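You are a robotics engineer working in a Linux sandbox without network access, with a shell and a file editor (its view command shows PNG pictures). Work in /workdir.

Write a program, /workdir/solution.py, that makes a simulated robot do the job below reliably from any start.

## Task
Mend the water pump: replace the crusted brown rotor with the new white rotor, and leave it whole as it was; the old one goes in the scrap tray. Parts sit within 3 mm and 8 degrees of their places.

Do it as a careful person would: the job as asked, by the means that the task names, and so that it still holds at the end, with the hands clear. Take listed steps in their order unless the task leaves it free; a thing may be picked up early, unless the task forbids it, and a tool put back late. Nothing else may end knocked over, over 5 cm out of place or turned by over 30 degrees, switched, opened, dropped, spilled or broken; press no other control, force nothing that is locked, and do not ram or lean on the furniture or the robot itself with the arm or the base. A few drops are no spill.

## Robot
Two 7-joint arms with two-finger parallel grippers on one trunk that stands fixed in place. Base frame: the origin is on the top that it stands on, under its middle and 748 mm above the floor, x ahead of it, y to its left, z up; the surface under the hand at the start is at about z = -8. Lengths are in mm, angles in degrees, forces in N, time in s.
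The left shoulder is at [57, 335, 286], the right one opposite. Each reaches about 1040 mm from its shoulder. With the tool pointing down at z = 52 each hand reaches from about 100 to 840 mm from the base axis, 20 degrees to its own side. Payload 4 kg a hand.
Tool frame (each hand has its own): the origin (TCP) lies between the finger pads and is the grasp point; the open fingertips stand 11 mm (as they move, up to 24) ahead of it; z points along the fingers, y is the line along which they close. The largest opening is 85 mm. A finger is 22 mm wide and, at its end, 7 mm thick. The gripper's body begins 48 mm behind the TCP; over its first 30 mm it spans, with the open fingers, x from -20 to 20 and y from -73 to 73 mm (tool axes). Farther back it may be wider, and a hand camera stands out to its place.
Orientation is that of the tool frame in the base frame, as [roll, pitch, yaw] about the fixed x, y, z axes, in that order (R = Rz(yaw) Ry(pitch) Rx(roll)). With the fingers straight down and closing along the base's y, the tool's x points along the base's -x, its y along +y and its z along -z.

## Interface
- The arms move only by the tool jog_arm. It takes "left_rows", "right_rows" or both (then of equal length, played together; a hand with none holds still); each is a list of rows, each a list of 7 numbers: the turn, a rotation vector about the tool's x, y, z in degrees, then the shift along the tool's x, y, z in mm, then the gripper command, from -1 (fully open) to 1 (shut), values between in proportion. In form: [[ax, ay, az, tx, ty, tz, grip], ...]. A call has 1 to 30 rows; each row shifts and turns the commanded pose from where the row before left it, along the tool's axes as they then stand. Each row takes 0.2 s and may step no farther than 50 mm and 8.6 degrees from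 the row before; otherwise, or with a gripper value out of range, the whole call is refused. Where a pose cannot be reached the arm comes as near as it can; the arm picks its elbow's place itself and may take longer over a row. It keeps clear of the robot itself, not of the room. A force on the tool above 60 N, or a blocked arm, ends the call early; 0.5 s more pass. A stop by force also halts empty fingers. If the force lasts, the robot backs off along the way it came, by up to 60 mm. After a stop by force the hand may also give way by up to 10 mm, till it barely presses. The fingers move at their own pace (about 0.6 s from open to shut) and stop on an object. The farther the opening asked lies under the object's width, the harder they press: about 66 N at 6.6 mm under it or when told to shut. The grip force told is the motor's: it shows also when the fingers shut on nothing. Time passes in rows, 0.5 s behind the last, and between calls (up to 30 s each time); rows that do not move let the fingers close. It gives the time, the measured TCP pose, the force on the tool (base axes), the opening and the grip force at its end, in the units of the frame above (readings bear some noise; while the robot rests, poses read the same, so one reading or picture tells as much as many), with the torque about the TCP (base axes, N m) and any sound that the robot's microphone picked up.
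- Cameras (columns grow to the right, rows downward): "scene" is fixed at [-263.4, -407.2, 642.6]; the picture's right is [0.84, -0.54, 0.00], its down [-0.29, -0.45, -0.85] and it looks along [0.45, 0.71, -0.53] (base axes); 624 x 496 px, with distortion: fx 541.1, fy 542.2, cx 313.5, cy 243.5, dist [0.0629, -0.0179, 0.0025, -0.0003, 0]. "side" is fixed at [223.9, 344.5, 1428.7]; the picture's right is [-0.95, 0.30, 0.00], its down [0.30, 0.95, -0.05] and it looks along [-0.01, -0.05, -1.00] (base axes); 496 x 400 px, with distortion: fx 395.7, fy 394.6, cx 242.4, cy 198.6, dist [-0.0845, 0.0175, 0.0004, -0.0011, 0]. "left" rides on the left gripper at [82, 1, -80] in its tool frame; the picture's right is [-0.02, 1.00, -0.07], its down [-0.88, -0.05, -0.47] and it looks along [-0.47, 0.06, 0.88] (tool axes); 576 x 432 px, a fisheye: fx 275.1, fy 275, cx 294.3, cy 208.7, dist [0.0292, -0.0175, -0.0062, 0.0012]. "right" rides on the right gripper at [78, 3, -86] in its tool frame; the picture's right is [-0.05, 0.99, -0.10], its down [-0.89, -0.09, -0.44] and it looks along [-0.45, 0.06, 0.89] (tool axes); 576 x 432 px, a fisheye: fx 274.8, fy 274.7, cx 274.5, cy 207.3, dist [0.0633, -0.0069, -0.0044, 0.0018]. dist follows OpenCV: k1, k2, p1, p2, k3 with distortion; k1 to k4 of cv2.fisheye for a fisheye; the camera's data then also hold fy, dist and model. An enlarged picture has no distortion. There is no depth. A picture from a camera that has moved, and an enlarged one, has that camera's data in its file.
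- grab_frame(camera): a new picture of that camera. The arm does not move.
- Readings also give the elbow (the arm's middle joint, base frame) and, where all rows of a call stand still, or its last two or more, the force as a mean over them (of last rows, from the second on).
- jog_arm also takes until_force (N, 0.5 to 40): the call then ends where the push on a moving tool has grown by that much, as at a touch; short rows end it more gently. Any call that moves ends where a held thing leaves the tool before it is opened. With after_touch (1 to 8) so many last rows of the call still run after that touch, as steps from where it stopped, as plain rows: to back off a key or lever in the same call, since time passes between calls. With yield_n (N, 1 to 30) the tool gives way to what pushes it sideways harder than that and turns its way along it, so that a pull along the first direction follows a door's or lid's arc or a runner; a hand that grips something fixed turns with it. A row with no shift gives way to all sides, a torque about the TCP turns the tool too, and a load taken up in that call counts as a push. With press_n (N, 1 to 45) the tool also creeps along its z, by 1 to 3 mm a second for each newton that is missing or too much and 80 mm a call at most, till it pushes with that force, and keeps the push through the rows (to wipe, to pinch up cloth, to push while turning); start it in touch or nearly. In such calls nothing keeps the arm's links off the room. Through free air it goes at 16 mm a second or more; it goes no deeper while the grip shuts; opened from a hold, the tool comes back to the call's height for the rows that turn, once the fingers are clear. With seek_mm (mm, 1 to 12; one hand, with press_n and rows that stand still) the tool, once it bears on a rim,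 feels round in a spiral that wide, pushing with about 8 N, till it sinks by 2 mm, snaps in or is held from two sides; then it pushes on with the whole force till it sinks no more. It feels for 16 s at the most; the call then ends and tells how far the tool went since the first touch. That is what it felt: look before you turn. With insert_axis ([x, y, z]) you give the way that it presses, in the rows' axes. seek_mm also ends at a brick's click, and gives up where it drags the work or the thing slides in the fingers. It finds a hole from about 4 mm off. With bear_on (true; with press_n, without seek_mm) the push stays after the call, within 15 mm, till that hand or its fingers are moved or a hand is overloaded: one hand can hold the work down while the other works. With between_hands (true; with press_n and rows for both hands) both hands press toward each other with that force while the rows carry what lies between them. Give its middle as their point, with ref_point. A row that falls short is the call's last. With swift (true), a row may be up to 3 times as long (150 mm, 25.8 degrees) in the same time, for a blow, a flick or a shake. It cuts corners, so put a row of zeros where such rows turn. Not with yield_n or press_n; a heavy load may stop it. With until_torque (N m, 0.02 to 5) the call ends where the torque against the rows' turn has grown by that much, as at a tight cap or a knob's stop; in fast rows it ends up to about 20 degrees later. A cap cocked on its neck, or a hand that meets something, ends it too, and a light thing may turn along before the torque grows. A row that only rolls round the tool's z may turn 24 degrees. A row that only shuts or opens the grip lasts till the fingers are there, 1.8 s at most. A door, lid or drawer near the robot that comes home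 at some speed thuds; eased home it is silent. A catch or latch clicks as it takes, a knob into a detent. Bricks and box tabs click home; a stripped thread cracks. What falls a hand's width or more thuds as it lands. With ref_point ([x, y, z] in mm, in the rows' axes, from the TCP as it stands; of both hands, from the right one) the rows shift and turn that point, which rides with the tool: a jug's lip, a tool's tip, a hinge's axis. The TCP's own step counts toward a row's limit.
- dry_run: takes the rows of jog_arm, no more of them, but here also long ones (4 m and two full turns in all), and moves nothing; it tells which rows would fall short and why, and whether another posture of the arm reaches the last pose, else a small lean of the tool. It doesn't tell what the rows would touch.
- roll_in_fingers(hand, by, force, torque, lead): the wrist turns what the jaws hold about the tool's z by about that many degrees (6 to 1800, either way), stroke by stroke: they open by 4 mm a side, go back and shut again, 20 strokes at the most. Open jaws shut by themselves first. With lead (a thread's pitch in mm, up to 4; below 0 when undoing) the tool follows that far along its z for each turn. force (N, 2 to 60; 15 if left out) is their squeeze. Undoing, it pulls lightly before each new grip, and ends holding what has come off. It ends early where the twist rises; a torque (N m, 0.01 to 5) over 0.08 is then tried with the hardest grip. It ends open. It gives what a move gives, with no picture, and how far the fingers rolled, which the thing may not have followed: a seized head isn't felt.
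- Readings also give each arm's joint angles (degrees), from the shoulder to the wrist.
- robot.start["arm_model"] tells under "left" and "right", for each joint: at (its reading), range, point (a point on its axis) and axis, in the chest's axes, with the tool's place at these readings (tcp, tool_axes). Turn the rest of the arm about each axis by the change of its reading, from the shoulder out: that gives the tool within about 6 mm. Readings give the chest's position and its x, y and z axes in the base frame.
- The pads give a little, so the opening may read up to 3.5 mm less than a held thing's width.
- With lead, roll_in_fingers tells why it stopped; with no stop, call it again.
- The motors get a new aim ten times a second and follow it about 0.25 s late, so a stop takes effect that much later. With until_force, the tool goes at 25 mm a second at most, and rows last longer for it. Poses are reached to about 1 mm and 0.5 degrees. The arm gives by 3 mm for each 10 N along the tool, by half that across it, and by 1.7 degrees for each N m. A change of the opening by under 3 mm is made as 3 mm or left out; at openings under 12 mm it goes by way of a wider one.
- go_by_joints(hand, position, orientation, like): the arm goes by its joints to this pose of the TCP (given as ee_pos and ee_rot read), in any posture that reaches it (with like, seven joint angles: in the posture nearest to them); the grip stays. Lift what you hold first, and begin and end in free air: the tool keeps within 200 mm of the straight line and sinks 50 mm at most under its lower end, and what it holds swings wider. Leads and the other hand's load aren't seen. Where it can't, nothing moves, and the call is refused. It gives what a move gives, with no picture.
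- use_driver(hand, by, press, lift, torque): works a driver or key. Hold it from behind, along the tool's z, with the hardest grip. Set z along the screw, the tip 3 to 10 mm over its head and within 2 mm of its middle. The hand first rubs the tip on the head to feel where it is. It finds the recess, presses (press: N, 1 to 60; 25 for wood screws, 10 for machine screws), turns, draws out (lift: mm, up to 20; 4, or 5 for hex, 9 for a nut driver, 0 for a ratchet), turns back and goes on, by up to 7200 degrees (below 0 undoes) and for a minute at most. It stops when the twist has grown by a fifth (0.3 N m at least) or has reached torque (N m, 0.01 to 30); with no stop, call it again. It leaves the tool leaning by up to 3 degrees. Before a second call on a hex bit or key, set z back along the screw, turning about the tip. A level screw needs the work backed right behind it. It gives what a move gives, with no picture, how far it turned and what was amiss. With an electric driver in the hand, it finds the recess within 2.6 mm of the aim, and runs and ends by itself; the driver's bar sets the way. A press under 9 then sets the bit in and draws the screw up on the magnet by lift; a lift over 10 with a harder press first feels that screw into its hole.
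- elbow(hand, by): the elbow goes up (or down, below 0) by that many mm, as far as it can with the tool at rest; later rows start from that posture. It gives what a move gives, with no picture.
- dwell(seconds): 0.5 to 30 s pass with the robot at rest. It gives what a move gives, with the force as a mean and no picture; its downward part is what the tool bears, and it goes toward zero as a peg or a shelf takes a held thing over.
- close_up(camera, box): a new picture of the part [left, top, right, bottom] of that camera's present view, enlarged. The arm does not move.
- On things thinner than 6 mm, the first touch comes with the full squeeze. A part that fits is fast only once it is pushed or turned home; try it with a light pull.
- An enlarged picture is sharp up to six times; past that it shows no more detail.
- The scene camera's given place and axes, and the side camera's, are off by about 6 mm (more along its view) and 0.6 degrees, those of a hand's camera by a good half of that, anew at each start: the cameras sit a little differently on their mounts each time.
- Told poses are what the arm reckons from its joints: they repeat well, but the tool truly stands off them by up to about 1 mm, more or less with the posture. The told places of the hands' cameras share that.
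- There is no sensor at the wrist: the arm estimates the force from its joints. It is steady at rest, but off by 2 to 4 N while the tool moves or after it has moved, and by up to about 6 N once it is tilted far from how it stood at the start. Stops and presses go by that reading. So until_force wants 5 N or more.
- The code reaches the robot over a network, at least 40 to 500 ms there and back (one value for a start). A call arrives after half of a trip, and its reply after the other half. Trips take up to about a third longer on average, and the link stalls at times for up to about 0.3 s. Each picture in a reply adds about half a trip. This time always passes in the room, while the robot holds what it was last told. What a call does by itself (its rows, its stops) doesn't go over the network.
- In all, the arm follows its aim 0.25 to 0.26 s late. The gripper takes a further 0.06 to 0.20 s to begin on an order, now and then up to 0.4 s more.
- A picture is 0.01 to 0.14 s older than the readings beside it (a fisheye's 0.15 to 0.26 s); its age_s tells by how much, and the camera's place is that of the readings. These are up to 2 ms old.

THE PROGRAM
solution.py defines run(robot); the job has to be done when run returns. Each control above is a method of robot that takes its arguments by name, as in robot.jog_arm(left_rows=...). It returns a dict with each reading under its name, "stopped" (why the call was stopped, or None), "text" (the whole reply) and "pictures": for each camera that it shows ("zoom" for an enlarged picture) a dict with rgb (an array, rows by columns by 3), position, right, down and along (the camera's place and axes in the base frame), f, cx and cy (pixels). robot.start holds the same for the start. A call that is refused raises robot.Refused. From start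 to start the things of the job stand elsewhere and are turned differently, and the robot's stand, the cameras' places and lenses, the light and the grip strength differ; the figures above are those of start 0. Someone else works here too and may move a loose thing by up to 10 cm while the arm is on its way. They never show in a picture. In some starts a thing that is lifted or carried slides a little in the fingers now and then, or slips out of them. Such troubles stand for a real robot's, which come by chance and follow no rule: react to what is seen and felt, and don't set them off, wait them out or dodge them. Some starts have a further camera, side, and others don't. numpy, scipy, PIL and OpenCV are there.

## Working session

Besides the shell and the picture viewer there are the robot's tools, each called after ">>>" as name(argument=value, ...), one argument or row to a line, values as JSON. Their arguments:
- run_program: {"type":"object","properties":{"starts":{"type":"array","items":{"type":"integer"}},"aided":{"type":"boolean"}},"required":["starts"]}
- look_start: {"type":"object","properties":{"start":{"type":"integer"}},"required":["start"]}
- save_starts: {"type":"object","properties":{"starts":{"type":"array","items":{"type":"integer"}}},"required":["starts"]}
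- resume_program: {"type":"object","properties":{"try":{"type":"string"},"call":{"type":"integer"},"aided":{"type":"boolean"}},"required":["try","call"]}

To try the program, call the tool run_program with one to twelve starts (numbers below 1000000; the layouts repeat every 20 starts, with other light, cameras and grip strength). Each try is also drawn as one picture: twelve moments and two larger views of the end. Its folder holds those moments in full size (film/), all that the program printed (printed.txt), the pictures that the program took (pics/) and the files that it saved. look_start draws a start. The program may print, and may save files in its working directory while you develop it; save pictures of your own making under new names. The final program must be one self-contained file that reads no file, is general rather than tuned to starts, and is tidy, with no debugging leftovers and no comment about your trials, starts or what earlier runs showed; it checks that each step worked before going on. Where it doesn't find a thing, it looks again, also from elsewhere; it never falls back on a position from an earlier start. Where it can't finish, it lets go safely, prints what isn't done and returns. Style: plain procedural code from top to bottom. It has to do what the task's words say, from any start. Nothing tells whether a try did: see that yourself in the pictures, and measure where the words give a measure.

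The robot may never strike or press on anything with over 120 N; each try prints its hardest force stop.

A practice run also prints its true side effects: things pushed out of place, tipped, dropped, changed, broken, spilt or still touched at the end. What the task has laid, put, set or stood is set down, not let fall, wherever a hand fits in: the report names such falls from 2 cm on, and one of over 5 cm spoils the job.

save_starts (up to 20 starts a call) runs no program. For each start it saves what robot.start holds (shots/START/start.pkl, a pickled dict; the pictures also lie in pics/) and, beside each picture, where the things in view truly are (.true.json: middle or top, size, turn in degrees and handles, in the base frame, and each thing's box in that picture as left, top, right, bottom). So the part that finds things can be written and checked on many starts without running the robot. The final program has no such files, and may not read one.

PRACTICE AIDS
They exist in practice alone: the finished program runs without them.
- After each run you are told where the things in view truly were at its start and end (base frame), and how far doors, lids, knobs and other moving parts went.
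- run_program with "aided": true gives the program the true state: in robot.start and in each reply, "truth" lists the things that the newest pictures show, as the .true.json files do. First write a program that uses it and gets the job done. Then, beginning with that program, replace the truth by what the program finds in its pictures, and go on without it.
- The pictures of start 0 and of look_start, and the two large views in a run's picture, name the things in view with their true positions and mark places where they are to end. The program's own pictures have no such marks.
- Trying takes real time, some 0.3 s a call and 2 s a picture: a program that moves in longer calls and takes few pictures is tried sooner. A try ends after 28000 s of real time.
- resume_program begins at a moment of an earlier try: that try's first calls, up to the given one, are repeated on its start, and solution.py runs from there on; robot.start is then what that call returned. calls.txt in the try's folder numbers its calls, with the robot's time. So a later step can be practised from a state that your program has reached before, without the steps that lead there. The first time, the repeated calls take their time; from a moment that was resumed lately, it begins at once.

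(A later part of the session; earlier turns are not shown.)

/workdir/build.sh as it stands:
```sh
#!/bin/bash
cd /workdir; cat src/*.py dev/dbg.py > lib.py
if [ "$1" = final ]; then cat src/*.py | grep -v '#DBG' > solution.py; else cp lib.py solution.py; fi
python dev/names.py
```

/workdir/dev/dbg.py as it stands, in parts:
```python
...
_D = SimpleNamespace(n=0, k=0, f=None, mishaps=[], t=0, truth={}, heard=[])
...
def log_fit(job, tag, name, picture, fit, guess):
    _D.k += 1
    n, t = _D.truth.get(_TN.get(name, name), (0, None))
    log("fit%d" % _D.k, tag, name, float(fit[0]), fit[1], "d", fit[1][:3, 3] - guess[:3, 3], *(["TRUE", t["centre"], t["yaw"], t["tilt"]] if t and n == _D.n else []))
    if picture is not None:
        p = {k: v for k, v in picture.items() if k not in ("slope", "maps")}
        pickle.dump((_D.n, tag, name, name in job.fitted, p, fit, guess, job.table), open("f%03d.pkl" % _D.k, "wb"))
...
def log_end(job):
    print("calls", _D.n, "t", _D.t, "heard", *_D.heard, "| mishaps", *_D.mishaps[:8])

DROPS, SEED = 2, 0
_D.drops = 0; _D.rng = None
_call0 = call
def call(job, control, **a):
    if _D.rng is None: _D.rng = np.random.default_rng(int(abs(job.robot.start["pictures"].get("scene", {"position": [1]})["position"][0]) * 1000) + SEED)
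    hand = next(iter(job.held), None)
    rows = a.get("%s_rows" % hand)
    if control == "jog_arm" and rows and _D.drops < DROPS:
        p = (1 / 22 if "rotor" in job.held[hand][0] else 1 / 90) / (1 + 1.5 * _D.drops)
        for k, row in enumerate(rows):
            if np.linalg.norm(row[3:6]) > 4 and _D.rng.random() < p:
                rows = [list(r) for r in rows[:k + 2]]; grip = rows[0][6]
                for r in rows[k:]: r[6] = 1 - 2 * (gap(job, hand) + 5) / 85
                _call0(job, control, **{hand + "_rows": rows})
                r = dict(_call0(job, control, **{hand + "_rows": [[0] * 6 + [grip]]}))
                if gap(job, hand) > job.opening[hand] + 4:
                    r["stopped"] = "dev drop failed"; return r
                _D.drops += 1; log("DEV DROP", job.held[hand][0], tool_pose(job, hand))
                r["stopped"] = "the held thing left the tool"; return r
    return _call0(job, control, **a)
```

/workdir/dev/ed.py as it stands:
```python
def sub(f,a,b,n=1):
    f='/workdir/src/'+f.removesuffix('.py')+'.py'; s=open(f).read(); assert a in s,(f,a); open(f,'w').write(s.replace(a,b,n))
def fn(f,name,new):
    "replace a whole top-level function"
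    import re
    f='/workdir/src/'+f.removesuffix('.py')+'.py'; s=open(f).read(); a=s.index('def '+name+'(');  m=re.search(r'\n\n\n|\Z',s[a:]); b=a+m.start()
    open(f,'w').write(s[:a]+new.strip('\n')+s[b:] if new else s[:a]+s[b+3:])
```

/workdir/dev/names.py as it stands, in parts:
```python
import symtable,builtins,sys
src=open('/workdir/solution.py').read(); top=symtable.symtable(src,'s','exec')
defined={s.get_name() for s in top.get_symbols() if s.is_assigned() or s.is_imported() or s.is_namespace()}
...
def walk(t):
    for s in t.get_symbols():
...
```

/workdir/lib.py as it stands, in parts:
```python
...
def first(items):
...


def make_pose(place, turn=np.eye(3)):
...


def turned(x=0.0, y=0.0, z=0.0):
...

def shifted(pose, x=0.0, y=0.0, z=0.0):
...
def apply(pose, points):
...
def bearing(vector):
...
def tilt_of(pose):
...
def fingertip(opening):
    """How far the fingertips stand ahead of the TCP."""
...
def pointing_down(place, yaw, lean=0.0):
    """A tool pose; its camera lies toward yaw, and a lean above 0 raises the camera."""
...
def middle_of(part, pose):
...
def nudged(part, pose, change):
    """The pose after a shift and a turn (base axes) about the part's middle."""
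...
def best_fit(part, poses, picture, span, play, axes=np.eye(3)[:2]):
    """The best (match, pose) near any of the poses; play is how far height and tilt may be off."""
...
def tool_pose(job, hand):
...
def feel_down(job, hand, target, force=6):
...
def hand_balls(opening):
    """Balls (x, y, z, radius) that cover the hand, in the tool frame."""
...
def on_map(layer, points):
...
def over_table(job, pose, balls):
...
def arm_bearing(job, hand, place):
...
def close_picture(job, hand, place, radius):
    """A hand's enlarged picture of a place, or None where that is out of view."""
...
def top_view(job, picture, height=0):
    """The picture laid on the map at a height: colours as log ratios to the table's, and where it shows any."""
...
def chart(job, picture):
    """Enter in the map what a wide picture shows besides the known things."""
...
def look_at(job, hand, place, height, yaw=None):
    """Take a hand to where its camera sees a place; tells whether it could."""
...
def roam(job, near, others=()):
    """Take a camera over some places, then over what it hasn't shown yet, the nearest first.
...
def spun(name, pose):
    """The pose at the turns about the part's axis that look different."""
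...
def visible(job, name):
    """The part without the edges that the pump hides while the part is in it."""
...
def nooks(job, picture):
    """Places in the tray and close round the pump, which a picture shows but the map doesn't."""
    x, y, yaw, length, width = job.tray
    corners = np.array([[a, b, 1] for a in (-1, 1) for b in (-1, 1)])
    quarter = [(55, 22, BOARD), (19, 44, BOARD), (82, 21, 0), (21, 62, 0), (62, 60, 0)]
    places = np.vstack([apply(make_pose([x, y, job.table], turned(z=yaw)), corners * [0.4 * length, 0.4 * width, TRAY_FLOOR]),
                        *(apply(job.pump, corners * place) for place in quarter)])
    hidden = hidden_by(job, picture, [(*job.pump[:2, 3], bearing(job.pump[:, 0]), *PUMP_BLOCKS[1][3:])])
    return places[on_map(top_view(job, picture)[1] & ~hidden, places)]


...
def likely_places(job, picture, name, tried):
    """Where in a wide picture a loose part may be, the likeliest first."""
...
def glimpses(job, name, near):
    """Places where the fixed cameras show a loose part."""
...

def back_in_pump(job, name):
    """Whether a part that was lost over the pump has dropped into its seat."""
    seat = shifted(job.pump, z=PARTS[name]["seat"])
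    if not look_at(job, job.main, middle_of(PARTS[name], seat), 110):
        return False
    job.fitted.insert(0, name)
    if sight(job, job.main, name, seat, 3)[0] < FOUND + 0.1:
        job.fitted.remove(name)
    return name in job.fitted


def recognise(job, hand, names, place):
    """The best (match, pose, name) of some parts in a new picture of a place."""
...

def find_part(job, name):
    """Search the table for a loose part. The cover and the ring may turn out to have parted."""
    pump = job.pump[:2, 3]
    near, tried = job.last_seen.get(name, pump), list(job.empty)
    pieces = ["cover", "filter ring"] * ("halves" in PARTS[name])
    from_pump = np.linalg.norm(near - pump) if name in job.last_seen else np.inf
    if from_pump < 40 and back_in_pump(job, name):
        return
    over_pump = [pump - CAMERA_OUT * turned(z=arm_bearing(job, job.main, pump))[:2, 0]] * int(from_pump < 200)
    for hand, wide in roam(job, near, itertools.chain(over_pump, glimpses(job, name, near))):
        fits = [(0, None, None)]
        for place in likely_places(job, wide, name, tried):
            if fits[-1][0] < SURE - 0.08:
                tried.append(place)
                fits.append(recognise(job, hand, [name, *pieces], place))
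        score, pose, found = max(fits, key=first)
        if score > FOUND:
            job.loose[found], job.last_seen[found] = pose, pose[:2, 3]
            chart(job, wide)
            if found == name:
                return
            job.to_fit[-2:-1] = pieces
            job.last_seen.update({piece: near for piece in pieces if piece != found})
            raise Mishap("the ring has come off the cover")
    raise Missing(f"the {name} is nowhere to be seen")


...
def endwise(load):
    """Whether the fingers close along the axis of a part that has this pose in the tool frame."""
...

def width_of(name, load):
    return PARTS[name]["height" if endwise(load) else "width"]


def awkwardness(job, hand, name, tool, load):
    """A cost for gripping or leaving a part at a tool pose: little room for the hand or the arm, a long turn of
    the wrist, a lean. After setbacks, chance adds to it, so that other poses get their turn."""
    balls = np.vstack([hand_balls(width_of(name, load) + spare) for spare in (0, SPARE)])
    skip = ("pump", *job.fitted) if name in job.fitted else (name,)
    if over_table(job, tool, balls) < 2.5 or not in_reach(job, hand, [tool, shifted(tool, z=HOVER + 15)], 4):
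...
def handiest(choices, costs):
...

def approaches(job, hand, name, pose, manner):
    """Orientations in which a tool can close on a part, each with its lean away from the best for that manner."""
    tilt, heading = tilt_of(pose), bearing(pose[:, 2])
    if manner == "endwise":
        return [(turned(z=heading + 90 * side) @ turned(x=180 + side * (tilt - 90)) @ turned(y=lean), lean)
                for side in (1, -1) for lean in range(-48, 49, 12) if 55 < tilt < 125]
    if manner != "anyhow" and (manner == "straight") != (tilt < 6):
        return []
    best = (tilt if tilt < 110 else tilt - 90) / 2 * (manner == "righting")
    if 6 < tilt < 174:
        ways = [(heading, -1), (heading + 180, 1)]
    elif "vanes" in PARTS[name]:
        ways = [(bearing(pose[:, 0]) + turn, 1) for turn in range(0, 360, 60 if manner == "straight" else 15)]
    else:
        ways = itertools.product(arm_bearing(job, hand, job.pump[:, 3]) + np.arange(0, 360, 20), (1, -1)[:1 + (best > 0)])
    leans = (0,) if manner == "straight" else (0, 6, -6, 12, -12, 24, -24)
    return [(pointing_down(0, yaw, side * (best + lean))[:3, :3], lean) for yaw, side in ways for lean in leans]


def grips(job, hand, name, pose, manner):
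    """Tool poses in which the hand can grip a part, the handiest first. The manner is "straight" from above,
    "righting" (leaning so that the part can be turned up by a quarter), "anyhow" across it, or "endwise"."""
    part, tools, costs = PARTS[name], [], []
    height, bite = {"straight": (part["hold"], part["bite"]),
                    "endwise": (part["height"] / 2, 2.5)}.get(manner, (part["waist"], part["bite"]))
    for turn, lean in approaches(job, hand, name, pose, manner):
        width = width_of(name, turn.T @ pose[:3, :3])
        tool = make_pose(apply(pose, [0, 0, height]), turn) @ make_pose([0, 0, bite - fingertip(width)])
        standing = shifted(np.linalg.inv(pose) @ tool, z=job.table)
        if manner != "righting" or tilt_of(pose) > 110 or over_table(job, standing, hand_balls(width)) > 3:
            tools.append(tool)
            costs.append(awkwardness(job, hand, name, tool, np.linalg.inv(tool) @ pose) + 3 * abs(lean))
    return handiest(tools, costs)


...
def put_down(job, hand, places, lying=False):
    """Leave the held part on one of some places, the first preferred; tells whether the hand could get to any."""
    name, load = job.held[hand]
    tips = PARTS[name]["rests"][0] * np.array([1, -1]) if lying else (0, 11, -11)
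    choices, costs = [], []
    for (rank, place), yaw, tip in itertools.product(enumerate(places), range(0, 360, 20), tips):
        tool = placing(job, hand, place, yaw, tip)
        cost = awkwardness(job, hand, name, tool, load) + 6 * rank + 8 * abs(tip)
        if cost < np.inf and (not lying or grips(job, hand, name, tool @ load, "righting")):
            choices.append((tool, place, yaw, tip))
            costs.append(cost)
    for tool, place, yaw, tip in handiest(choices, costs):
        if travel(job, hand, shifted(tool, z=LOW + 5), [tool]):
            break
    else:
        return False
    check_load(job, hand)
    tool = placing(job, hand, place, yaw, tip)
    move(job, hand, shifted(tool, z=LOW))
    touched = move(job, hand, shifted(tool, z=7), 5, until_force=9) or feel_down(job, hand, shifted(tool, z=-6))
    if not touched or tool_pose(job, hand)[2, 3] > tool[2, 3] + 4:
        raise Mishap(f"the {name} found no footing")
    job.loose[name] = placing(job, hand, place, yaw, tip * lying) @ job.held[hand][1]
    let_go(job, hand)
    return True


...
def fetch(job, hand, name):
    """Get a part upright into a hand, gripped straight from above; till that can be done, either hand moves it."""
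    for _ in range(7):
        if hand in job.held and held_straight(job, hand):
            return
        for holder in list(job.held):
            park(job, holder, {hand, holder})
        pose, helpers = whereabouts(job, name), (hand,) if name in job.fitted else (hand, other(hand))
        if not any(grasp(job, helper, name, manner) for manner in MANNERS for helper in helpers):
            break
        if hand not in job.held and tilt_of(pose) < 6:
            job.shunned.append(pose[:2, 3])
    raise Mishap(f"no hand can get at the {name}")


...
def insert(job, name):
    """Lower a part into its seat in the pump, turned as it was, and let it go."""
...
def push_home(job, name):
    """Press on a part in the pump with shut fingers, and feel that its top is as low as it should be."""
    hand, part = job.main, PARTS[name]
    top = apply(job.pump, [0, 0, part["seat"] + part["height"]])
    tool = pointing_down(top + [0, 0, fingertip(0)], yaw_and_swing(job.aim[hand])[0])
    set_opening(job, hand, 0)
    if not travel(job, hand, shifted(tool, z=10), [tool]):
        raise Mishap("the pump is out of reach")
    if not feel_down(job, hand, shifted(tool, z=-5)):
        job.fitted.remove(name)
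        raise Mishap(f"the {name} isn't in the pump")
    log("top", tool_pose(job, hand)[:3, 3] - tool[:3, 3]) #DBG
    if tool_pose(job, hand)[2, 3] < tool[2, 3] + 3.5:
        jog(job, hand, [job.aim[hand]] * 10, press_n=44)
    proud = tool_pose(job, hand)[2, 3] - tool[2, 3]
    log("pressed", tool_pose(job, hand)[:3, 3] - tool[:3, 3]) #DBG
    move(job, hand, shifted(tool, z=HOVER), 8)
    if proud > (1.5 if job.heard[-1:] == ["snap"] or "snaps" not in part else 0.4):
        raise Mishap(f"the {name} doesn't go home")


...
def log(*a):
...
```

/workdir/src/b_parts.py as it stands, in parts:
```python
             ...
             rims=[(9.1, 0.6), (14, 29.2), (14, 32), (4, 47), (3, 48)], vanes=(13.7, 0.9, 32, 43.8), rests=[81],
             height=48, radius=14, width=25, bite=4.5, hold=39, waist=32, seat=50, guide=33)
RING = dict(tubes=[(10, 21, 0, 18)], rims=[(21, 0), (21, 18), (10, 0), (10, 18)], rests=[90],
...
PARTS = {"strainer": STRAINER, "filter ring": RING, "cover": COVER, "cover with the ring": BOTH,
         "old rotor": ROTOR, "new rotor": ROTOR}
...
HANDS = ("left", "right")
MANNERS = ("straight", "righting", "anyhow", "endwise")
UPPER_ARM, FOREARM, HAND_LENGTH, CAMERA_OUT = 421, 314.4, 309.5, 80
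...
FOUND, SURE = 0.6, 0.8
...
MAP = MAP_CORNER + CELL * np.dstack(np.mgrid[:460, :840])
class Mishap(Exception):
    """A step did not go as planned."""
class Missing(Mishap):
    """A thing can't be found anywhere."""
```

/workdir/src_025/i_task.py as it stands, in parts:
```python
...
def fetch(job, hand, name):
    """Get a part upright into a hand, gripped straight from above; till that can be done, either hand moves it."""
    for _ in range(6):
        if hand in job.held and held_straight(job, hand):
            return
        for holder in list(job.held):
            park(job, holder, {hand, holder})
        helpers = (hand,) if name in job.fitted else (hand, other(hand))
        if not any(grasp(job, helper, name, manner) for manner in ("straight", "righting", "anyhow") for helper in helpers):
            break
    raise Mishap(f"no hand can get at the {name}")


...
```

```bash
cd /workdir && ./L 026_start162 76 92 150; ./L 026_start162 232 246 200; ./L 026_start163 60 91 150
```

```text
77   . jog r t118 4 <191.0 29.6 138.5 y65 t179.4> g48.5 q3=-2 q7=-6 e10 
78   . jog r t119 1 <191.1 29.7 138.3 y65 t179.5> g32.5 q3=-2 q7=-6 e10 
78 DEV DROP cover with the ring <191.1 29.7 138.3 y65 t179.5>
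78 MISHAP the cover with the ring left the fingers
78 STEP open_pump
79   . jog r t121 7 <191.1 30.5 194.0 y65 t179.4> g32.5 q3=-2 q7=-6 e10 
81   . jog r t124 7 <190.4 30.1 307.6 y70 t180.0> g32.5 q3=-4 q7=-1 e11 
83 fit15 identify cover with the ring 0.55 <215.5 -69.6 -2.8 y0 t0.0> d [1.3 -12.9 -0.1] TRUE [216.0 -69.0 16.0] -86.00 0
83 fit16 identify cover 0.89 <215.5 -69.0 -1.0 y0 t0.0> d [1.3 -12.3 1.7] TRUE [216.0 -69.0 16.0] -86.00 0
83 MISHAP the ring has come off the cover
83 STEP open_pump
85   . jog r t132 4 <190.3 30.1 307.4 y70 t180.0> g32.5 q3=-4 q7=-1 e11 
88 fit19 identify filter ring 0.62 <194.6 85.8 29.8 y-90 t87.5> d [7.7 22.5 20.6] TRUE [375.0 -238.0 19.0] 20.00 90
91 fit22 identify filter ring 0.60 <232.9 67.5 30.5 y0 t92.4> d [2.0 4.3 21.3] TRUE [375.0 -238.0 19.0] 20.00 90

232   . jog r t407 4 <209.9 117.2 160.8 y-21 t179.4> g61.6 q3=23 q7=-80 e50 
233   . jog r t408 1 <209.9 117.0 161.6 y-21 t179.4> g0.0 q3=23 q7=-80 e50 
234   . go_ r t410 0 <210.8 117.9 161.1 y-21 t179.4> g0.0 q3=0 q7=-92 e6 
236   . jog r t412 4 <209.1 117.8 145.8 y-21 t179.8> g0.0 q3=0 q7=-92 e7 
237   . jog r t415 8 <209.5 118.1 135.4 y-21 t179.8> g0.0 q3=0 q7=-92 e7 UF
237 top [0.1 0.0 -0.2]
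238   . jog r t417 10 <209.4 118.0 135.0 y-21 t179.7> g0.0 q3=0 q7=-92 e6 
238 pressed [-0.0 -0.1 -0.6]
239   . jog r t420 7 <209.4 117.8 168.0 y-21 t179.6> g0.0 q3=0 q7=-92 e6 
239 STEP close_pump
241   . jog r t422 9 <154.7 160.4 88.0 y0 t173.7> g0.0 q3=-2 q7=-90 e10 
242   . jog r t424 1 <154.7 160.4 87.9 y0 t173.7> g60.0 q3=-2 q7=-90 e10 
243 fit64 sight filter ring 0.16 <139.3 157.6 19.6 y180 t98.7> d [-2.2 -2.5 0.0] TRUE [375.0 -238.0 19.0] 20.00 90
243 fit65 tipped filter ring 0.63 <139.8 159.4 10.3 y-179 t109.9> d [-1.7 -0.7 -9.3] TRUE [375.0 -238.0 19.0] 20.00 90
243 MISHAP no hand can get at the filter ring
243 STEP close_pump
244   . jog r t427 7 <154.9 160.1 143.3 y0 t173.7> g60.0 q3=-2 q7=-88 e12 
244 MISHAP no hand can get at the filter ring
244 STEP close_pump
245   . jog r t429 7 <156.3 160.3 197.8 y0 t173.7> g60.0 q3=-2 q7=-87 e12 
245 MISHAP no hand can get at the filter ring
245 STEP close_pump
246   . jog r t430 3 <155.1 160.2 220.6 y0 t173.7> g60.0 q3=-3 q7=-86 e12 
246 MISHAP no hand can get at the filter ring
246 STEP close_pump
246 MISHAP no hand can get at the filter ring
246 STEP close_pump
246 MISHAP no hand can get at the filter ring
246 STEP close_pump
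246 MISHAP no hand can get at the filter ring
246 STEP close_pump
246 MISHAP no hand can get at the filter ring

60   . jog r t102 1 <210.8 96.9 104.6 y71 t179.9> g50.8 q3=-2 q7=-1 e12 
61   . jog r t104 7 <211.6 97.0 121.4 y71 t179.8> g50.8 q3=-2 q7=-1 e12  heard: pop
62   . jog r t107 6 <211.3 97.2 165.0 y71 t179.8> g56.0 q3=-2 q7=-1 e12 
63   . jog r t108 1 <211.3 97.2 164.9 y71 t179.8> g40.0 q3=-2 q7=-1 e12 
63 DEV DROP strainer <211.3 97.2 164.9 y71 t179.8>
63 MISHAP the strainer left the fingers
63 STEP open_pump
64   . jog r t111 7 <211.3 96.9 220.2 y71 t179.8> g40.0 q3=-3 q7=-1 e12 
66   . jog r t113 4 <211.4 97.5 200.8 y70 t179.9> g40.0 q3=-3 q7=-1 e13 
67 fit11 sight strainer 0.66 <211.4 97.3 67.0 y-96 t0.0> d [0.1 -0.3 0.0] TRUE [211.0 98.0 92.0] -101.00 0
69   . jog r t117 6 <211.3 97.5 303.3 y70 t179.9> g40.0 q3=-2 q7=-0 e9 
73 fit14 identify strainer 0.61 <219.6 174.8 29.6 y-97 t87.9> d [-19.3 24.7 24.6] TRUE [211.0 98.0 92.0] -101.00 0
74 fit15 identify strainer 0.61 <219.5 174.4 28.7 y-97 t87.0> d [24.4 19.7 23.8] TRUE [211.0 98.0 92.0] -101.00 0
88   . jog r t170 8 <210.5 97.8 151.8 y70 t179.9> g40.0 q3=-3 q7=-1 e13 
89   . jog r t171 1 <210.6 97.8 152.1 y70 t179.9> g62.0 q3=-3 q7=-1 e13 
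90 fit28 sight cover with the ring 0.35 <215.0 105.5 71.0 y-96 t0.0> d [3.8 7.9 0.0] TRUE [211.0 98.0 89.0] -97.00 0
90 MISHAP the cover with the ring isn't where it was
90 STEP open_pump
91   . jog r t175 7 <210.9 98.0 207.4 y70 t179.8> g62.0 q3=-3 q7=-1 e13 
```

```bash
cd /workdir && ./L 026_start171 128 165 150; ./L 026_start164 60 76 150; ./L 026_start168 296 330 150
```

```text
128   . jog l t254 7 <251.2 -278.6 122.8 y-81 t179.6> g24.7 q3=-0 q7=9 e7 
129   . jog l t256 5 <251.2 -278.1 156.1 y-81 t179.6> g24.7 q3=-0 q7=9 e7 
131   . jog l t261 19 <281.0 -142.1 186.3 y-69 t179.7> g12.5 q3=1 q7=5 e3 stopped in row 6 (left hand): the held thing left the tool
131 MISHAP the old rotor left the fingers
131 STEP scrap old rotor
132   . jog l t263 5 <281.0 -142.3 220.7 y-69 t179.6> g12.5 q3=1 q7=5 e4 
134   . jog l t266 6 <281.4 -141.9 308.2 y-65 t179.9> g12.5 q3=1 q7=1 e4 
137 fit31 identify old rotor 0.76 <321.7 -175.0 8.0 y-13 t81.3> d [-4.1 8.0 10.2] TRUE [333.0 -194.0 11.0] -143.00 81
139   . jog r t278 4 <284.0 -566.2 307.4 y-46 t179.7> g85.3 q3=-13 q7=-0 e11 
140 tray [284.4 -565.8 71.6 51.5 44.6]
142   . jog l t285 21 <331.7 -192.9 85.3 y-150 t171.3> g12.5 q3=-14 q7=76 e48 
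143   . jog l t286 1 <331.8 -193.0 85.7 y-150 t171.3> g66.0 q3=-14 q7=76 e49 
144 fit32 sight old rotor 0.82 <322.1 -173.3 8.0 y-10 t81.3> d [0.4 1.7 0.0] TRUE [333.0 -194.0 11.0] -143.00 81
144 fit33 tipped old rotor 0.85 <321.5 -173.5 8.9 y-12 t80.5> d [-0.2 1.5 1.0] TRUE [333.0 -194.0 11.0] -143.00 81
145   . jog l t289 2 <332.8 -192.2 84.7 y-150 t171.1> g66.0 q3=-13 q7=75 e46 
146   . jog l t291 2 <331.8 -191.2 86.1 y-150 t171.5> g66.0 q3=-13 q7=75 e46 
147   . jog l t292 2 <331.7 -192.3 84.7 y-150 t171.5> g66.0 q3=-13 q7=75 e46 
148   . jog l t296 12 <331.9 -191.6 29.8 y-150 t171.1> g66.0 q3=-11 q7=75 e40 
149   . jog l t297 1 <332.0 -191.7 30.0 y-150 t171.1> g66.0 q3=-11 q7=75 e40 
150 fit34 sight old rotor 0.86 <321.7 -173.3 8.0 y-11 t81.3> d [-0.4 0.0 -0.0] TRUE [333.0 -194.0 11.0] -143.00 81
150 fit35 tipped old rotor 0.86 <321.9 -173.3 7.8 y-13 t80.8> d [-0.2 0.1 -0.2] TRUE [333.0 -194.0 11.0] -143.00 81
151   . jog l t300 1 <332.0 -191.8 30.1 y-150 t171.1> g48.1 q3=-11 q7=75 e40 
152   . jog l t302 7 <331.6 -191.3 46.5 y-150 t171.1> g48.1 q3=-11 q7=75 e42 
153   . jog l t305 5 <331.3 -191.1 79.0 y-150 t171.0> g53.6 q3=-12 q7=76 e44 
154   . jog l t306 1 <331.3 -191.0 78.8 y-150 t171.0> g36.9 q3=-12 q7=76 e44 
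154 DEV DROP old rotor <331.3 -191.0 78.8 y-150 t171.0>
154 MISHAP the old rotor left the fingers
154 STEP scrap old rotor
155   . jog l t309 7 <331.7 -190.9 134.9 y-150 t171.0> g36.9 q3=-14 q7=77 e46 
156   . go_ l t311 0 <331.1 -191.2 133.8 y-151 t171.0> g36.9 q3=1 q7=87 e4 
158   . jog l t317 20 <330.7 -191.2 308.2 y-62 t179.9> g36.9 q3=19 q7=6 e30 
160 fit36 identify old rotor 0.76 <301.5 -147.9 7.4 y-2 t80.1> d [-6.9 4.0 9.6] TRUE [318.0 -161.0 11.0] -123.00 81
162   . jog r t324 4 <284.9 -565.4 307.5 y-46 t179.7> g85.3 q3=-14 q7=-1 e12 
163 tray [284.7 -565.9 71.6 51.5 44.9]
163 MISHAP no hand can get at the old rotor
163 STEP scrap old rotor
165   . jog r t329 4 <284.8 -566.4 308.5 y-47 t179.6> g85.3 q3=-14 q7=-2 e11 

60   . jog l t86 1 <253.3 -64.6 101.9 y-64 t179.6> g50.9 q3=-2 q7=-2 e11 
61   . jog l t88 7 <253.9 -64.5 117.9 y-64 t179.6> g50.9 q3=-2 q7=-2 e10  heard: pop
62   . jog l t90 2 <253.7 -64.6 132.6 y-64 t179.6> g55.7 q3=-2 q7=-2 e11 
63   . jog l t91 1 <253.3 -64.8 132.8 y-64 t179.6> g49.9 q3=-2 q7=-2 e11 
63 MISHAP dev drop failed
63 STEP open_pump
64   . jog l t93 7 <253.5 -65.0 187.8 y-64 t179.7> g49.6 q3=-2 q7=-2 e11 
66   . jog l t97 11 <306.9 -206.3 62.6 y-60 t179.9> g49.6 q3=-0 q7=-5 e7 
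67 fit11 sight strainer 0.22 <303.0 -199.3 25.0 y-71 t0.3> d [-4.0 7.5 0.0] TRUE [307.0 -207.0 20.0] -75.00 0
67 fit12 tipped strainer 0.50 <303.0 -191.2 18.7 y-70 t28.0> d [-4.0 15.6 -6.3] TRUE [307.0 -207.0 20.0] -75.00 0
68   . jog l t99 1 <307.1 -206.5 58.0 y-60 t179.9> g49.6 q3=-0 q7=-5 e7 
69   . jog l t100 5 <307.3 -206.9 57.7 y-60 t179.9> g49.6 q3=-0 q7=-5 e7 UF
69 MISHAP the strainer found no footing
69 STEP open_pump
70   . jog l t102 7 <307.1 -206.5 113.4 y-60 t179.9> g49.6 q3=-1 q7=-5 e7 
72   . jog l t106 5 <307.6 -205.2 62.9 y-60 t179.4> g49.6 q3=-0 q7=-6 e8 
73 fit13 sight strainer 0.25 <303.3 -196.4 25.3 y-71 t0.2> d [-4.5 9.0 0.0]
73 fit14 tipped strainer 0.46 <300.6 -192.4 18.7 y-72 t26.9> d [-7.3 13.0 -6.6]
74   . jog l t107 1 <307.8 -205.6 57.8 y-60 t179.4> g49.6 q3=-0 q7=-6 e7 
75   . jog l t108 5 <307.8 -205.7 57.7 y-60 t179.8> g49.3 q3=-1 q7=-6 e8 UF
75 MISHAP the strainer found no footing
75 STEP open_pump
76   . jog l t110 7 <307.1 -205.4 113.0 y-60 t179.8> g49.3 q3=-1 q7=-6 e9 

296   . jog r t457 10 <211.5 262.9 168.3 y31 t179.9> g51.4 q3=-1 q7=-45 e9 
297 fit66 sight strainer 0.71 <211.2 263.4 130.6 y-81 t0.2> d [-0.6 0.7 0.0] TRUE [212.0 263.0 155.0] -85.00 0
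297 fit67 tipped strainer 0.77 <211.7 263.7 131.0 y-81 t0.1> d [-0.1 1.0 0.5] TRUE [212.0 263.0 155.0] -85.00 0
298   . jog r t459 2 <211.8 262.2 157.4 y31 t179.6> g51.4 q3=-1 q7=-46 e9 
299   . jog r t460 2 <211.0 261.5 155.5 y31 t179.7> g51.4 q3=-1 q7=-45 e9 
300   . jog r t461 2 <211.7 262.2 157.0 y31 t179.8> g51.4 q3=-1 q7=-45 e9 
301   . jog r t468 26 <211.6 262.4 108.7 y31 t179.8> g51.4 q3=-1 q7=-45 e9 UF heard: snap
301 high [0.1 0.5 -0.1]
302   . jog r t469 1 <212.4 262.1 109.8 y31 t179.8> g70.3 q3=-1 q7=-45 e10 
303   . jog r t470 4 <212.2 262.0 164.8 y31 t179.8> g70.3 q3=-1 q7=-45 e9 
304   . jog r t472 1 <212.2 262.3 164.2 y31 t179.8> g0.0 q3=-1 q7=-45 e9 
306   . jog r t473 4 <211.9 261.9 154.0 y31 t179.8> g0.0 q3=-1 q7=-45 e9 
307   . jog r t476 8 <211.8 262.6 143.1 y31 t179.8> g0.0 q3=-1 q7=-45 e9 
307 MISHAP the strainer isn't in the pump
307 STEP close_pump
308   . jog r t478 7 <212.1 262.3 194.1 y31 t179.8> g0.0 q3=-1 q7=-45 e9 
310   . jog r t480 9 <211.2 261.9 205.0 y76 t179.8> g0.0 q3=-11 q7=-4 e31 
311 fit68 sight strainer 0.89 <211.3 262.8 71.1 y-81 t0.0> d [-0.1 0.5 0.0] TRUE [212.0 263.0 96.0] -84.00 0
312   . go_ r t482 0 <210.9 261.9 205.1 y76 t179.8> g0.0 q3=-2 q7=-0 e11 
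314   . jog r t484 5 <211.5 262.8 163.4 y75 t179.6> g0.0 q3=-2 q7=-1 e12 
315   . jog r t485 1 <211.8 262.6 163.3 y75 t179.6> g69.6 q3=-2 q7=-1 e12 
316 fit69 sight strainer 0.93 <211.3 262.7 71.1 y-81 t0.0> d [0.0 0.4 0.0] TRUE [212.0 263.0 96.0] -84.00 0
317   . jog r t489 12 <211.6 262.7 108.1 y75 t179.6> g69.9 q3=-1 q7=-1 e8 
318   . jog r t490 1 <211.6 262.7 108.5 y75 t179.6> g69.6 q3=-1 q7=-1 e8 
319 fit70 sight strainer 0.82 <211.4 262.6 71.1 y-81 t0.0> d [0.1 -0.1 0.0] TRUE [212.0 263.0 96.0] -84.00 0
320   . jog r t492 1 <211.6 262.7 108.6 y75 t179.7> g51.1 q3=-1 q7=-1 e8 
321   . jog r t494 7 <211.6 262.5 124.6 y75 t179.6> g51.1 q3=-1 q7=-1 e9  heard: pop
322   . jog r t496 6 <211.9 262.8 168.8 y75 t179.6> g51.1 q3=-1 q7=-1 e9 
324   . jog r t497 4 <211.7 262.7 168.1 y75 t179.6> g51.1 q3=-1 q7=-1 e9 
325 fit71 sight strainer 0.74 <211.5 262.3 130.6 y-81 t0.1> d [-0.1 -0.2 0.0] TRUE [212.0 263.0 155.0] -84.00 0
325 fit72 tipped strainer 0.82 <211.5 262.9 131.0 y-81 t0.1> d [-0.0 0.3 0.4] TRUE [212.0 263.0 155.0] -84.00 0
326   . jog r t500 2 <211.8 263.1 156.7 y75 t179.6> g51.1 q3=-1 q7=-1 e10 
327   . jog r t504 26 <212.4 262.8 121.6 y75 t179.7> g51.1 q3=-1 q7=-1 e10 UF
327 high [0.7 0.0 13.0]
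328   . jog r t509 10 <211.4 262.9 108.3 y75 t179.1> g51.1 q3=-2 q7=-2 e10 stopped in row 10 (right hand): it sank and bears again, or is held from tw
328 sought [-0.3 0.1 -0.3]
329   . jog r t510 1 <211.4 262.9 108.4 y75 t179.1> g51.1 q3=-2 q7=-2 e10 
330   . jog r t511 1 <211.5 263.0 108.6 y75 t179.1> g69.9 q3=-2 q7=-2 e11 
```

```bash
cd /workdir && ls runs/026_start171/map*; ls runs/026_start171/pics | grep "left.png" | tail -2; python - <<'E'
import cv2,glob,numpy as np
m=cv2.imread(sorted(glob.glob('runs/026_start171/map*'))[-1]); p=cv2.imread(sorted(glob.glob('runs/026_start171/pics/*left.png'))[-1])
m=cv2.resize(m[80:380,350:700],None,fx=2.16,fy=2.16); p=cv2.resize(p,None,fx=1.5,fy=1.5)
cv2.imwrite('pics/m.png',np.hstack([m[:648],p]))
E
python - <<'E'
import re,glob,collections,numpy as np
S=collections.defaultdict(list)
for f in glob.glob('/workdir/runs/02[256]*/log.txt')+glob.glob('/workdir/runs/018*/log.txt'):
    L=open(f).read().split('\n')
    for i,l in enumerate(L):
        m=re.search(r'fit\d+ (sight|identify) (.*?) (0\.\d\d) <.* t(\S+)>',l)
        if m and float(m[3])>0.55: S[m[1],m[2],float(m[4])>30].append(float(m[3]))
for k in sorted(S): print(k,len(S[k]),np.percentile(S[k],[0,5,25,50,75,100]).round(2))
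E
```

```text
runs/026_start171/map050.png
runs/026_start171/map066.png
runs/026_start171/map135.png
runs/026_start171/map159.png
164_left.png
191_left.png
('identify', 'cover', False) 1 [0.89 0.89 0.89 0.89 0.89 0.89]
('identify', 'filter ring', True) 4 [0.6  0.6  0.62 0.64 0.66 0.67]
('identify', 'new rotor', False) 64 [0.63 0.76 0.81 0.83 0.85 0.94]
('identify', 'new rotor', True) 14 [0.56 0.56 0.61 0.72 0.78 0.83]
('identify', 'old rotor', False) 6 [0.64 0.64 0.68 0.82 0.86 0.89]
('identify', 'old rotor', True) 6 [0.71 0.72 0.76 0.76 0.77 0.78]
('identify', 'strainer', False) 3 [0.83 0.84 0.86 0.89 0.94 0.98]
('identify', 'strainer', True) 6 [0.61 0.61 0.64 0.76 0.78 0.81]
('sight', 'cover', False) 3 [0.75 0.76 0.8  0.86 0.87 0.88]
('sight', 'cover with the ring', False) 198 [0.58 0.75 0.86 0.9  0.93 0.98]
('sight', 'new rotor', False) 277 [0.58 0.78 0.85 0.88 0.9  0.96]
('sight', 'new rotor', True) 29 [0.69 0.71 0.85 0.88 0.91 0.95]
('sight', 'old rotor', False) 312 [0.65 0.8  0.84 0.87 0.89 0.96]
('sight', 'old rotor', True) 17 [0.65 0.71 0.77 0.82 0.86 0.93]
('sight', 'strainer', False) 470 [0.58 0.71 0.84 0.89 0.92 0.99]
('sight', 'strainer', True) 11 [0.56 0.58 0.62 0.7  0.82 0.9 ]
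```

View /workdir/pics/m.png

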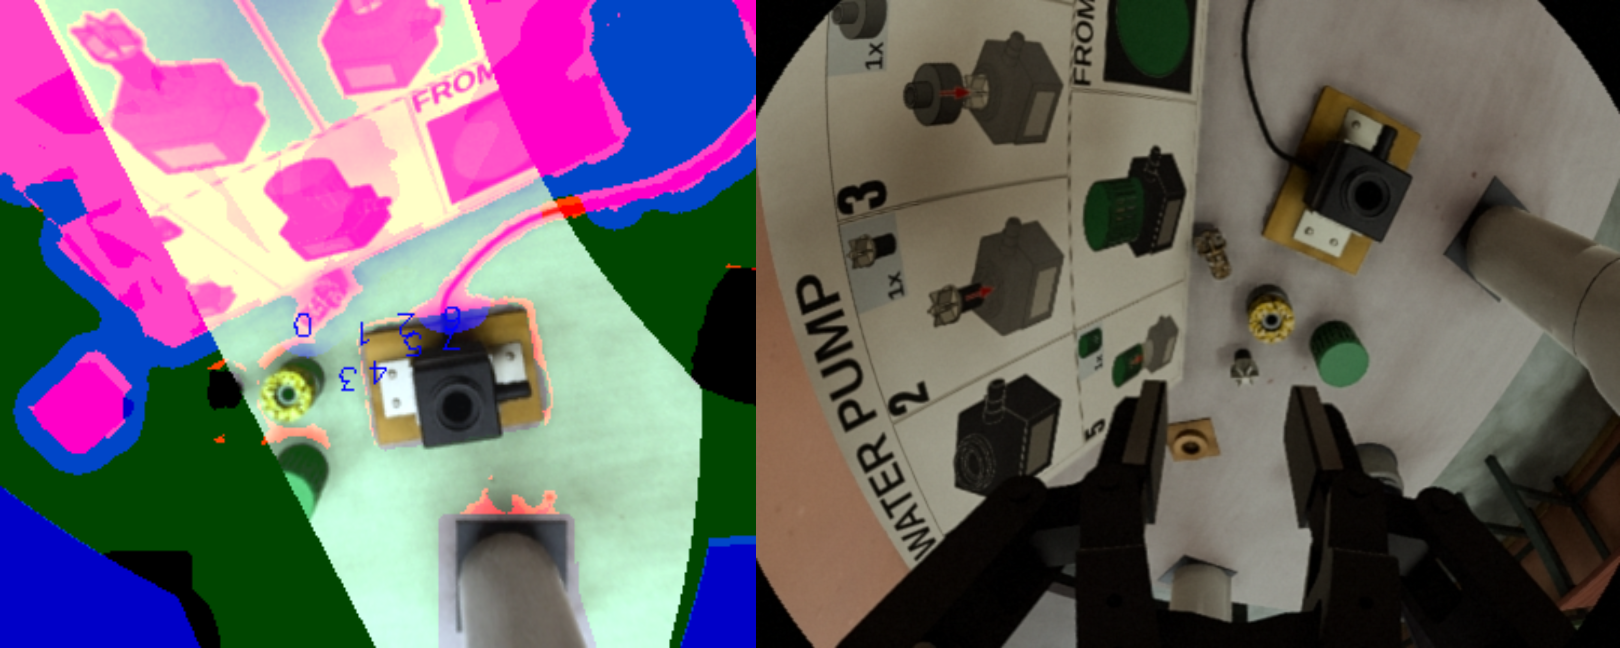

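```bash
cd /workdir/dev && python - <<'E'
from ed import *
fn('h_find','back_in_pump','''
def inspect(job, hand, name, pose):
    """Fit a part anew from close by, allowing that it leans on something. Gives its pose, or None."""
    part = visible(job, name)
    middle = middle_of(part, pose)
    picture = look_at(job, hand, middle, 110) and close_picture(job, hand, middle, 50)
    score, found = best_fit(part, spun(name, pose), picture, 10, (1, 0))
    log_fit(job, "inspect", name, picture or None, (score, found), pose) #DBG
    if score < SURE:
        tips = [pose[:3, :2] @ tip for tip in itertools.product(range(-32, 33, 8), repeat=2) if np.hypot(*tip) < 33]
        starts = [nudged(part, pose, np.r_[0, 0, z, tip]) for tip in tips for z in (-8, 0, 8)]
        leaning = best_fit(part, spun(name, best_fit(part, starts, picture, 14, (6, 6))[1]), picture, 2, (6, 6))
        log_fit(job, "leaning", name, picture or None, leaning, pose) #DBG
        score, found = max((score, found), (leaning[0] - 0.06, leaning[1]), key=first)
    return found if score > FOUND + 0.05 else None


def on_pump(job, name):
    """Whether a part that was lost over the pump has dropped into its seat, or is stuck on the way there."""
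    seat = shifted(job.pump, z=PARTS[name]["seat"])
    job.fitted.insert(0, name)
    try:
        pose = inspect(job, job.main, name, shifted(seat, z=8))
    finally:
        job.fitted.remove(name)
    if pose is not None and pose[2, 3] < seat[2, 3] + 4 and tilt_of(pose) < 6:
        job.fitted.insert(0, name)
    elif pose is not None:
        job.loose[name] = pose
    return pose is not None
''')
fn('h_find','find_part','''
def sightings(job, names, near, views):
    """Search the table for any of some parts; yields the name and the pose of what is found."""
    tried = list(job.empty)
    for hand, wide in roam(job, near, views):
        fits = []
        for place in likely_places(job, wide, names[0], tried):
            if not fits or fits[-1][0] < SURE - 0.08:
                tried.append(place)
                fits.append(recognise(job, hand, names, place))
        for score, pose, name in sorted(fits, key=first, reverse=True)[:3]:
            if score < SURE:
                pose = inspect(job, hand, name, pose) if score > FOUND - 0.07 else None
            if pose is not None:
                job.loose[name], job.last_seen[name] = pose, pose[:2, 3]
                chart(job, wide)
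                return name
    raise Missing(f"the {names[0]} is nowhere to be seen")


def find_part(job, name):
    """Find a part that isn't accounted for. The cover and the ring may turn out to have parted."""
    pump = job.pump[:2, 3]
    near, pieces = job.last_seen.get(name, pump), ["cover", "filter ring"] * ("halves" in PARTS[name])
    from_pump = np.linalg.norm(near - pump) if name in job.last_seen else np.inf
    if from_pump < 40 and on_pump(job, name):
        return
    over_pump = [pump - CAMERA_OUT * turned(z=arm_bearing(job, job.main, pump))[:2, 0]] * int(from_pump < 200)
    found = search(job, [name, *pieces], near, itertools.chain(over_pump, glimpses(job, name, near)))
    if found != name:
        job.to_fit[-2:-1] = pieces
        job.last_seen.update({piece: near for piece in pieces if piece != found})
        raise Mishap("the ring has come off the cover")
''')
sub('h_find','def sightings(','def search(')
sub('h_find','yields the name and the pose of what is found.','gives the name of the one that is found.')
sub('h_find','''    return places[on_map(top_view(job, picture)[1] & ~hidden, places)]''','''    tops = {80, *(PARTS[name]["seat"] + PARTS[name]["height"] for name in job.fitted[:1])}
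    return [*places[on_map(top_view(job, picture)[1] & ~hidden, places)], *(apply(job.pump, [0, 0, z]) for z in tops)]''')

fn('i_task','width_of','''
def width_of(name, load):
    """The part's width between the pads."""
    part = PARTS[name]
    if endwise(load):
        return part["height"]
    by_stem = "stem" in part and apply(np.linalg.inv(load), [0, 0, 20])[2] < part["stem"] + 6
    return 2 * part["tubes"][0][1] if by_stem else part["width"]
''')
fn('i_task','approaches','''
def approaches(job, hand, name, pose, manner):
    """Ways to close on a part: the grip's height on it, the bite, the tool's axes and their lean from the best."""
    part, tilt, heading = PARTS[name], tilt_of(pose), bearing(pose[:, 2])
    if manner != "anyhow" and (manner == "straight") != (tilt < 6):
        return
    best = (tilt if tilt < 110 else tilt - 90) / 2 * (manner == "righting")
    if 6 < tilt < 174:
        ways = [(heading, -1), (heading + 180, 1)]
    elif "vanes" in part:
        ways = [(bearing(pose[:, 0]) + turn, 1) for turn in range(0, 360, 60 if manner == "straight" else 15)]
    else:
        ways = itertools.product(arm_bearing(job, hand, job.pump[:, 3]) + np.arange(0, 360, 20), (1, -1) if best else (1,))
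    for (yaw, side), lean in itertools.product(ways, (0,) if manner == "straight" else (0, 6, -6, 12, -12, 24, -24)):
        axes = pointing_down(0, yaw, side * (best + lean))[:3, :3]
        yield part["hold" if manner == "straight" else "waist"], part["bite"], axes, lean
        if manner == "anyhow" and "stem" in part and tilt > 55:
            yield part["stem"], part["bite"], axes, lean
    if manner == "anyhow" and 55 < tilt < 125:
        for side, lean in itertools.product((1, -1), range(-48, 49, 12)):
            axes = turned(z=heading + 90 * side) @ turned(x=180 + side * (tilt - 90)) @ turned(y=lean)
            yield part["height"] / 2, 2.5, axes, lean
''')
fn('i_task','grips','''
def grips(job, hand, name, pose, manner):
    """Tool poses in which the hand can grip a part, the handiest first. The manner is "straight" from above,
    "righting" (leaning so that the part can be turned up by a quarter) or "anyhow"."""
    tools, costs = [], []
    for height, bite, axes, lean in approaches(job, hand, name, pose, manner):
        tool = make_pose(apply(pose, [0, 0, height]), axes)
        width = width_of(name, shifted(np.linalg.inv(tool) @ pose, z=20))
        tool = tool @ make_pose([0, 0, bite - fingertip(width)])
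        standing = shifted(np.linalg.inv(pose) @ tool, z=job.table)
        if manner != "righting" or tilt_of(pose) > 110 or over_table(job, standing, hand_balls(width)) > 3:
            tools.append(tool)
            costs.append(awkwardness(job, hand, name, tool, np.linalg.inv(tool) @ pose) + 3 * abs(lean))
    return handiest(tools, costs)
''')
sub('b_parts','"anyhow", "endwise")','"anyhow")')
sub('b_parts','hold=39, waist=32,','hold=39, waist=32, stem=11,')
sub('i_task','''for manner in MANNERS for helper in helpers):
            break
        if hand''','''for manner in MANNERS for helper in helpers):
            # The map errs on the safe side, and the fingers feel their way: dare to come closer.
            job.relief[np.linalg.norm(MAP - pose[:2, 3], axis=2) < 150] -= 15
        elif hand''')
sub('i_task','''or feel_down(job, hand, shifted(tool, z=-6))
    if not touched or tool_pose(job, hand)[2, 3] > tool[2, 3] + 4:
        raise Mishap(f"the {name} found no footing")
''','''or feel_down(job, hand, shifted(tool, z=-9))
    if not touched or (tool_pose(job, hand)[2, 3] > tool[2, 3] + 4 + 8 * max(0, job.setbacks - 1)):
        job.shunned.append(place[:2])
        raise Mishap(f"the {name} found no footing")
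''')
sub('i_task','feel_down(job, hand, shifted(tool, z=-5))','feel_down(job, hand, shifted(tool, z=-9))')
s=open('dbg.py').read()
s=s.replace('DROPS, SEED = 2, 0','DROPS, SEED = 5, 0').replace('_D.drops = 0;','_D.drops = 0; _D.dropped = [];')
s=s.replace('p = (1 / 22 if "rotor" in job.held[hand][0] else 1 / 90) / (1 + 1.5 * _D.drops)','p = (1 / 14 if "rotor" in job.held[hand][0] else 1 / 60) / (1 + 8 * _D.dropped.count(job.held[hand][0]))')
s=s.replace('_D.drops += 1;','_D.drops += 1; _D.dropped.append(job.held[hand][0]);')
s=s.replace('np.linalg.norm(row[3:6]) > 4 and _D.rng.random() < p','np.linalg.norm(row[3:6]) > 4 and _D.rng.random() < p * (1.5 if np.linalg.norm(row[3:6]) > 9 else 0.4 * (k > 2))')
s=s.replace('''*_D.mishaps[:8])''','''*[m.replace(" left the fingers", " L").replace("the ", "") for m in _D.mishaps[:9]])''').replace('"heard", *_D.heard, ','')
open('dbg.py','w').write(s)
E
cd .. && ./build.sh
```

```text
unused set()
```

```bash
cd /workdir && sed -i 's/stem=11/stem=9/' src/b_parts.py && ./build.sh
```

```text
unused set()
```

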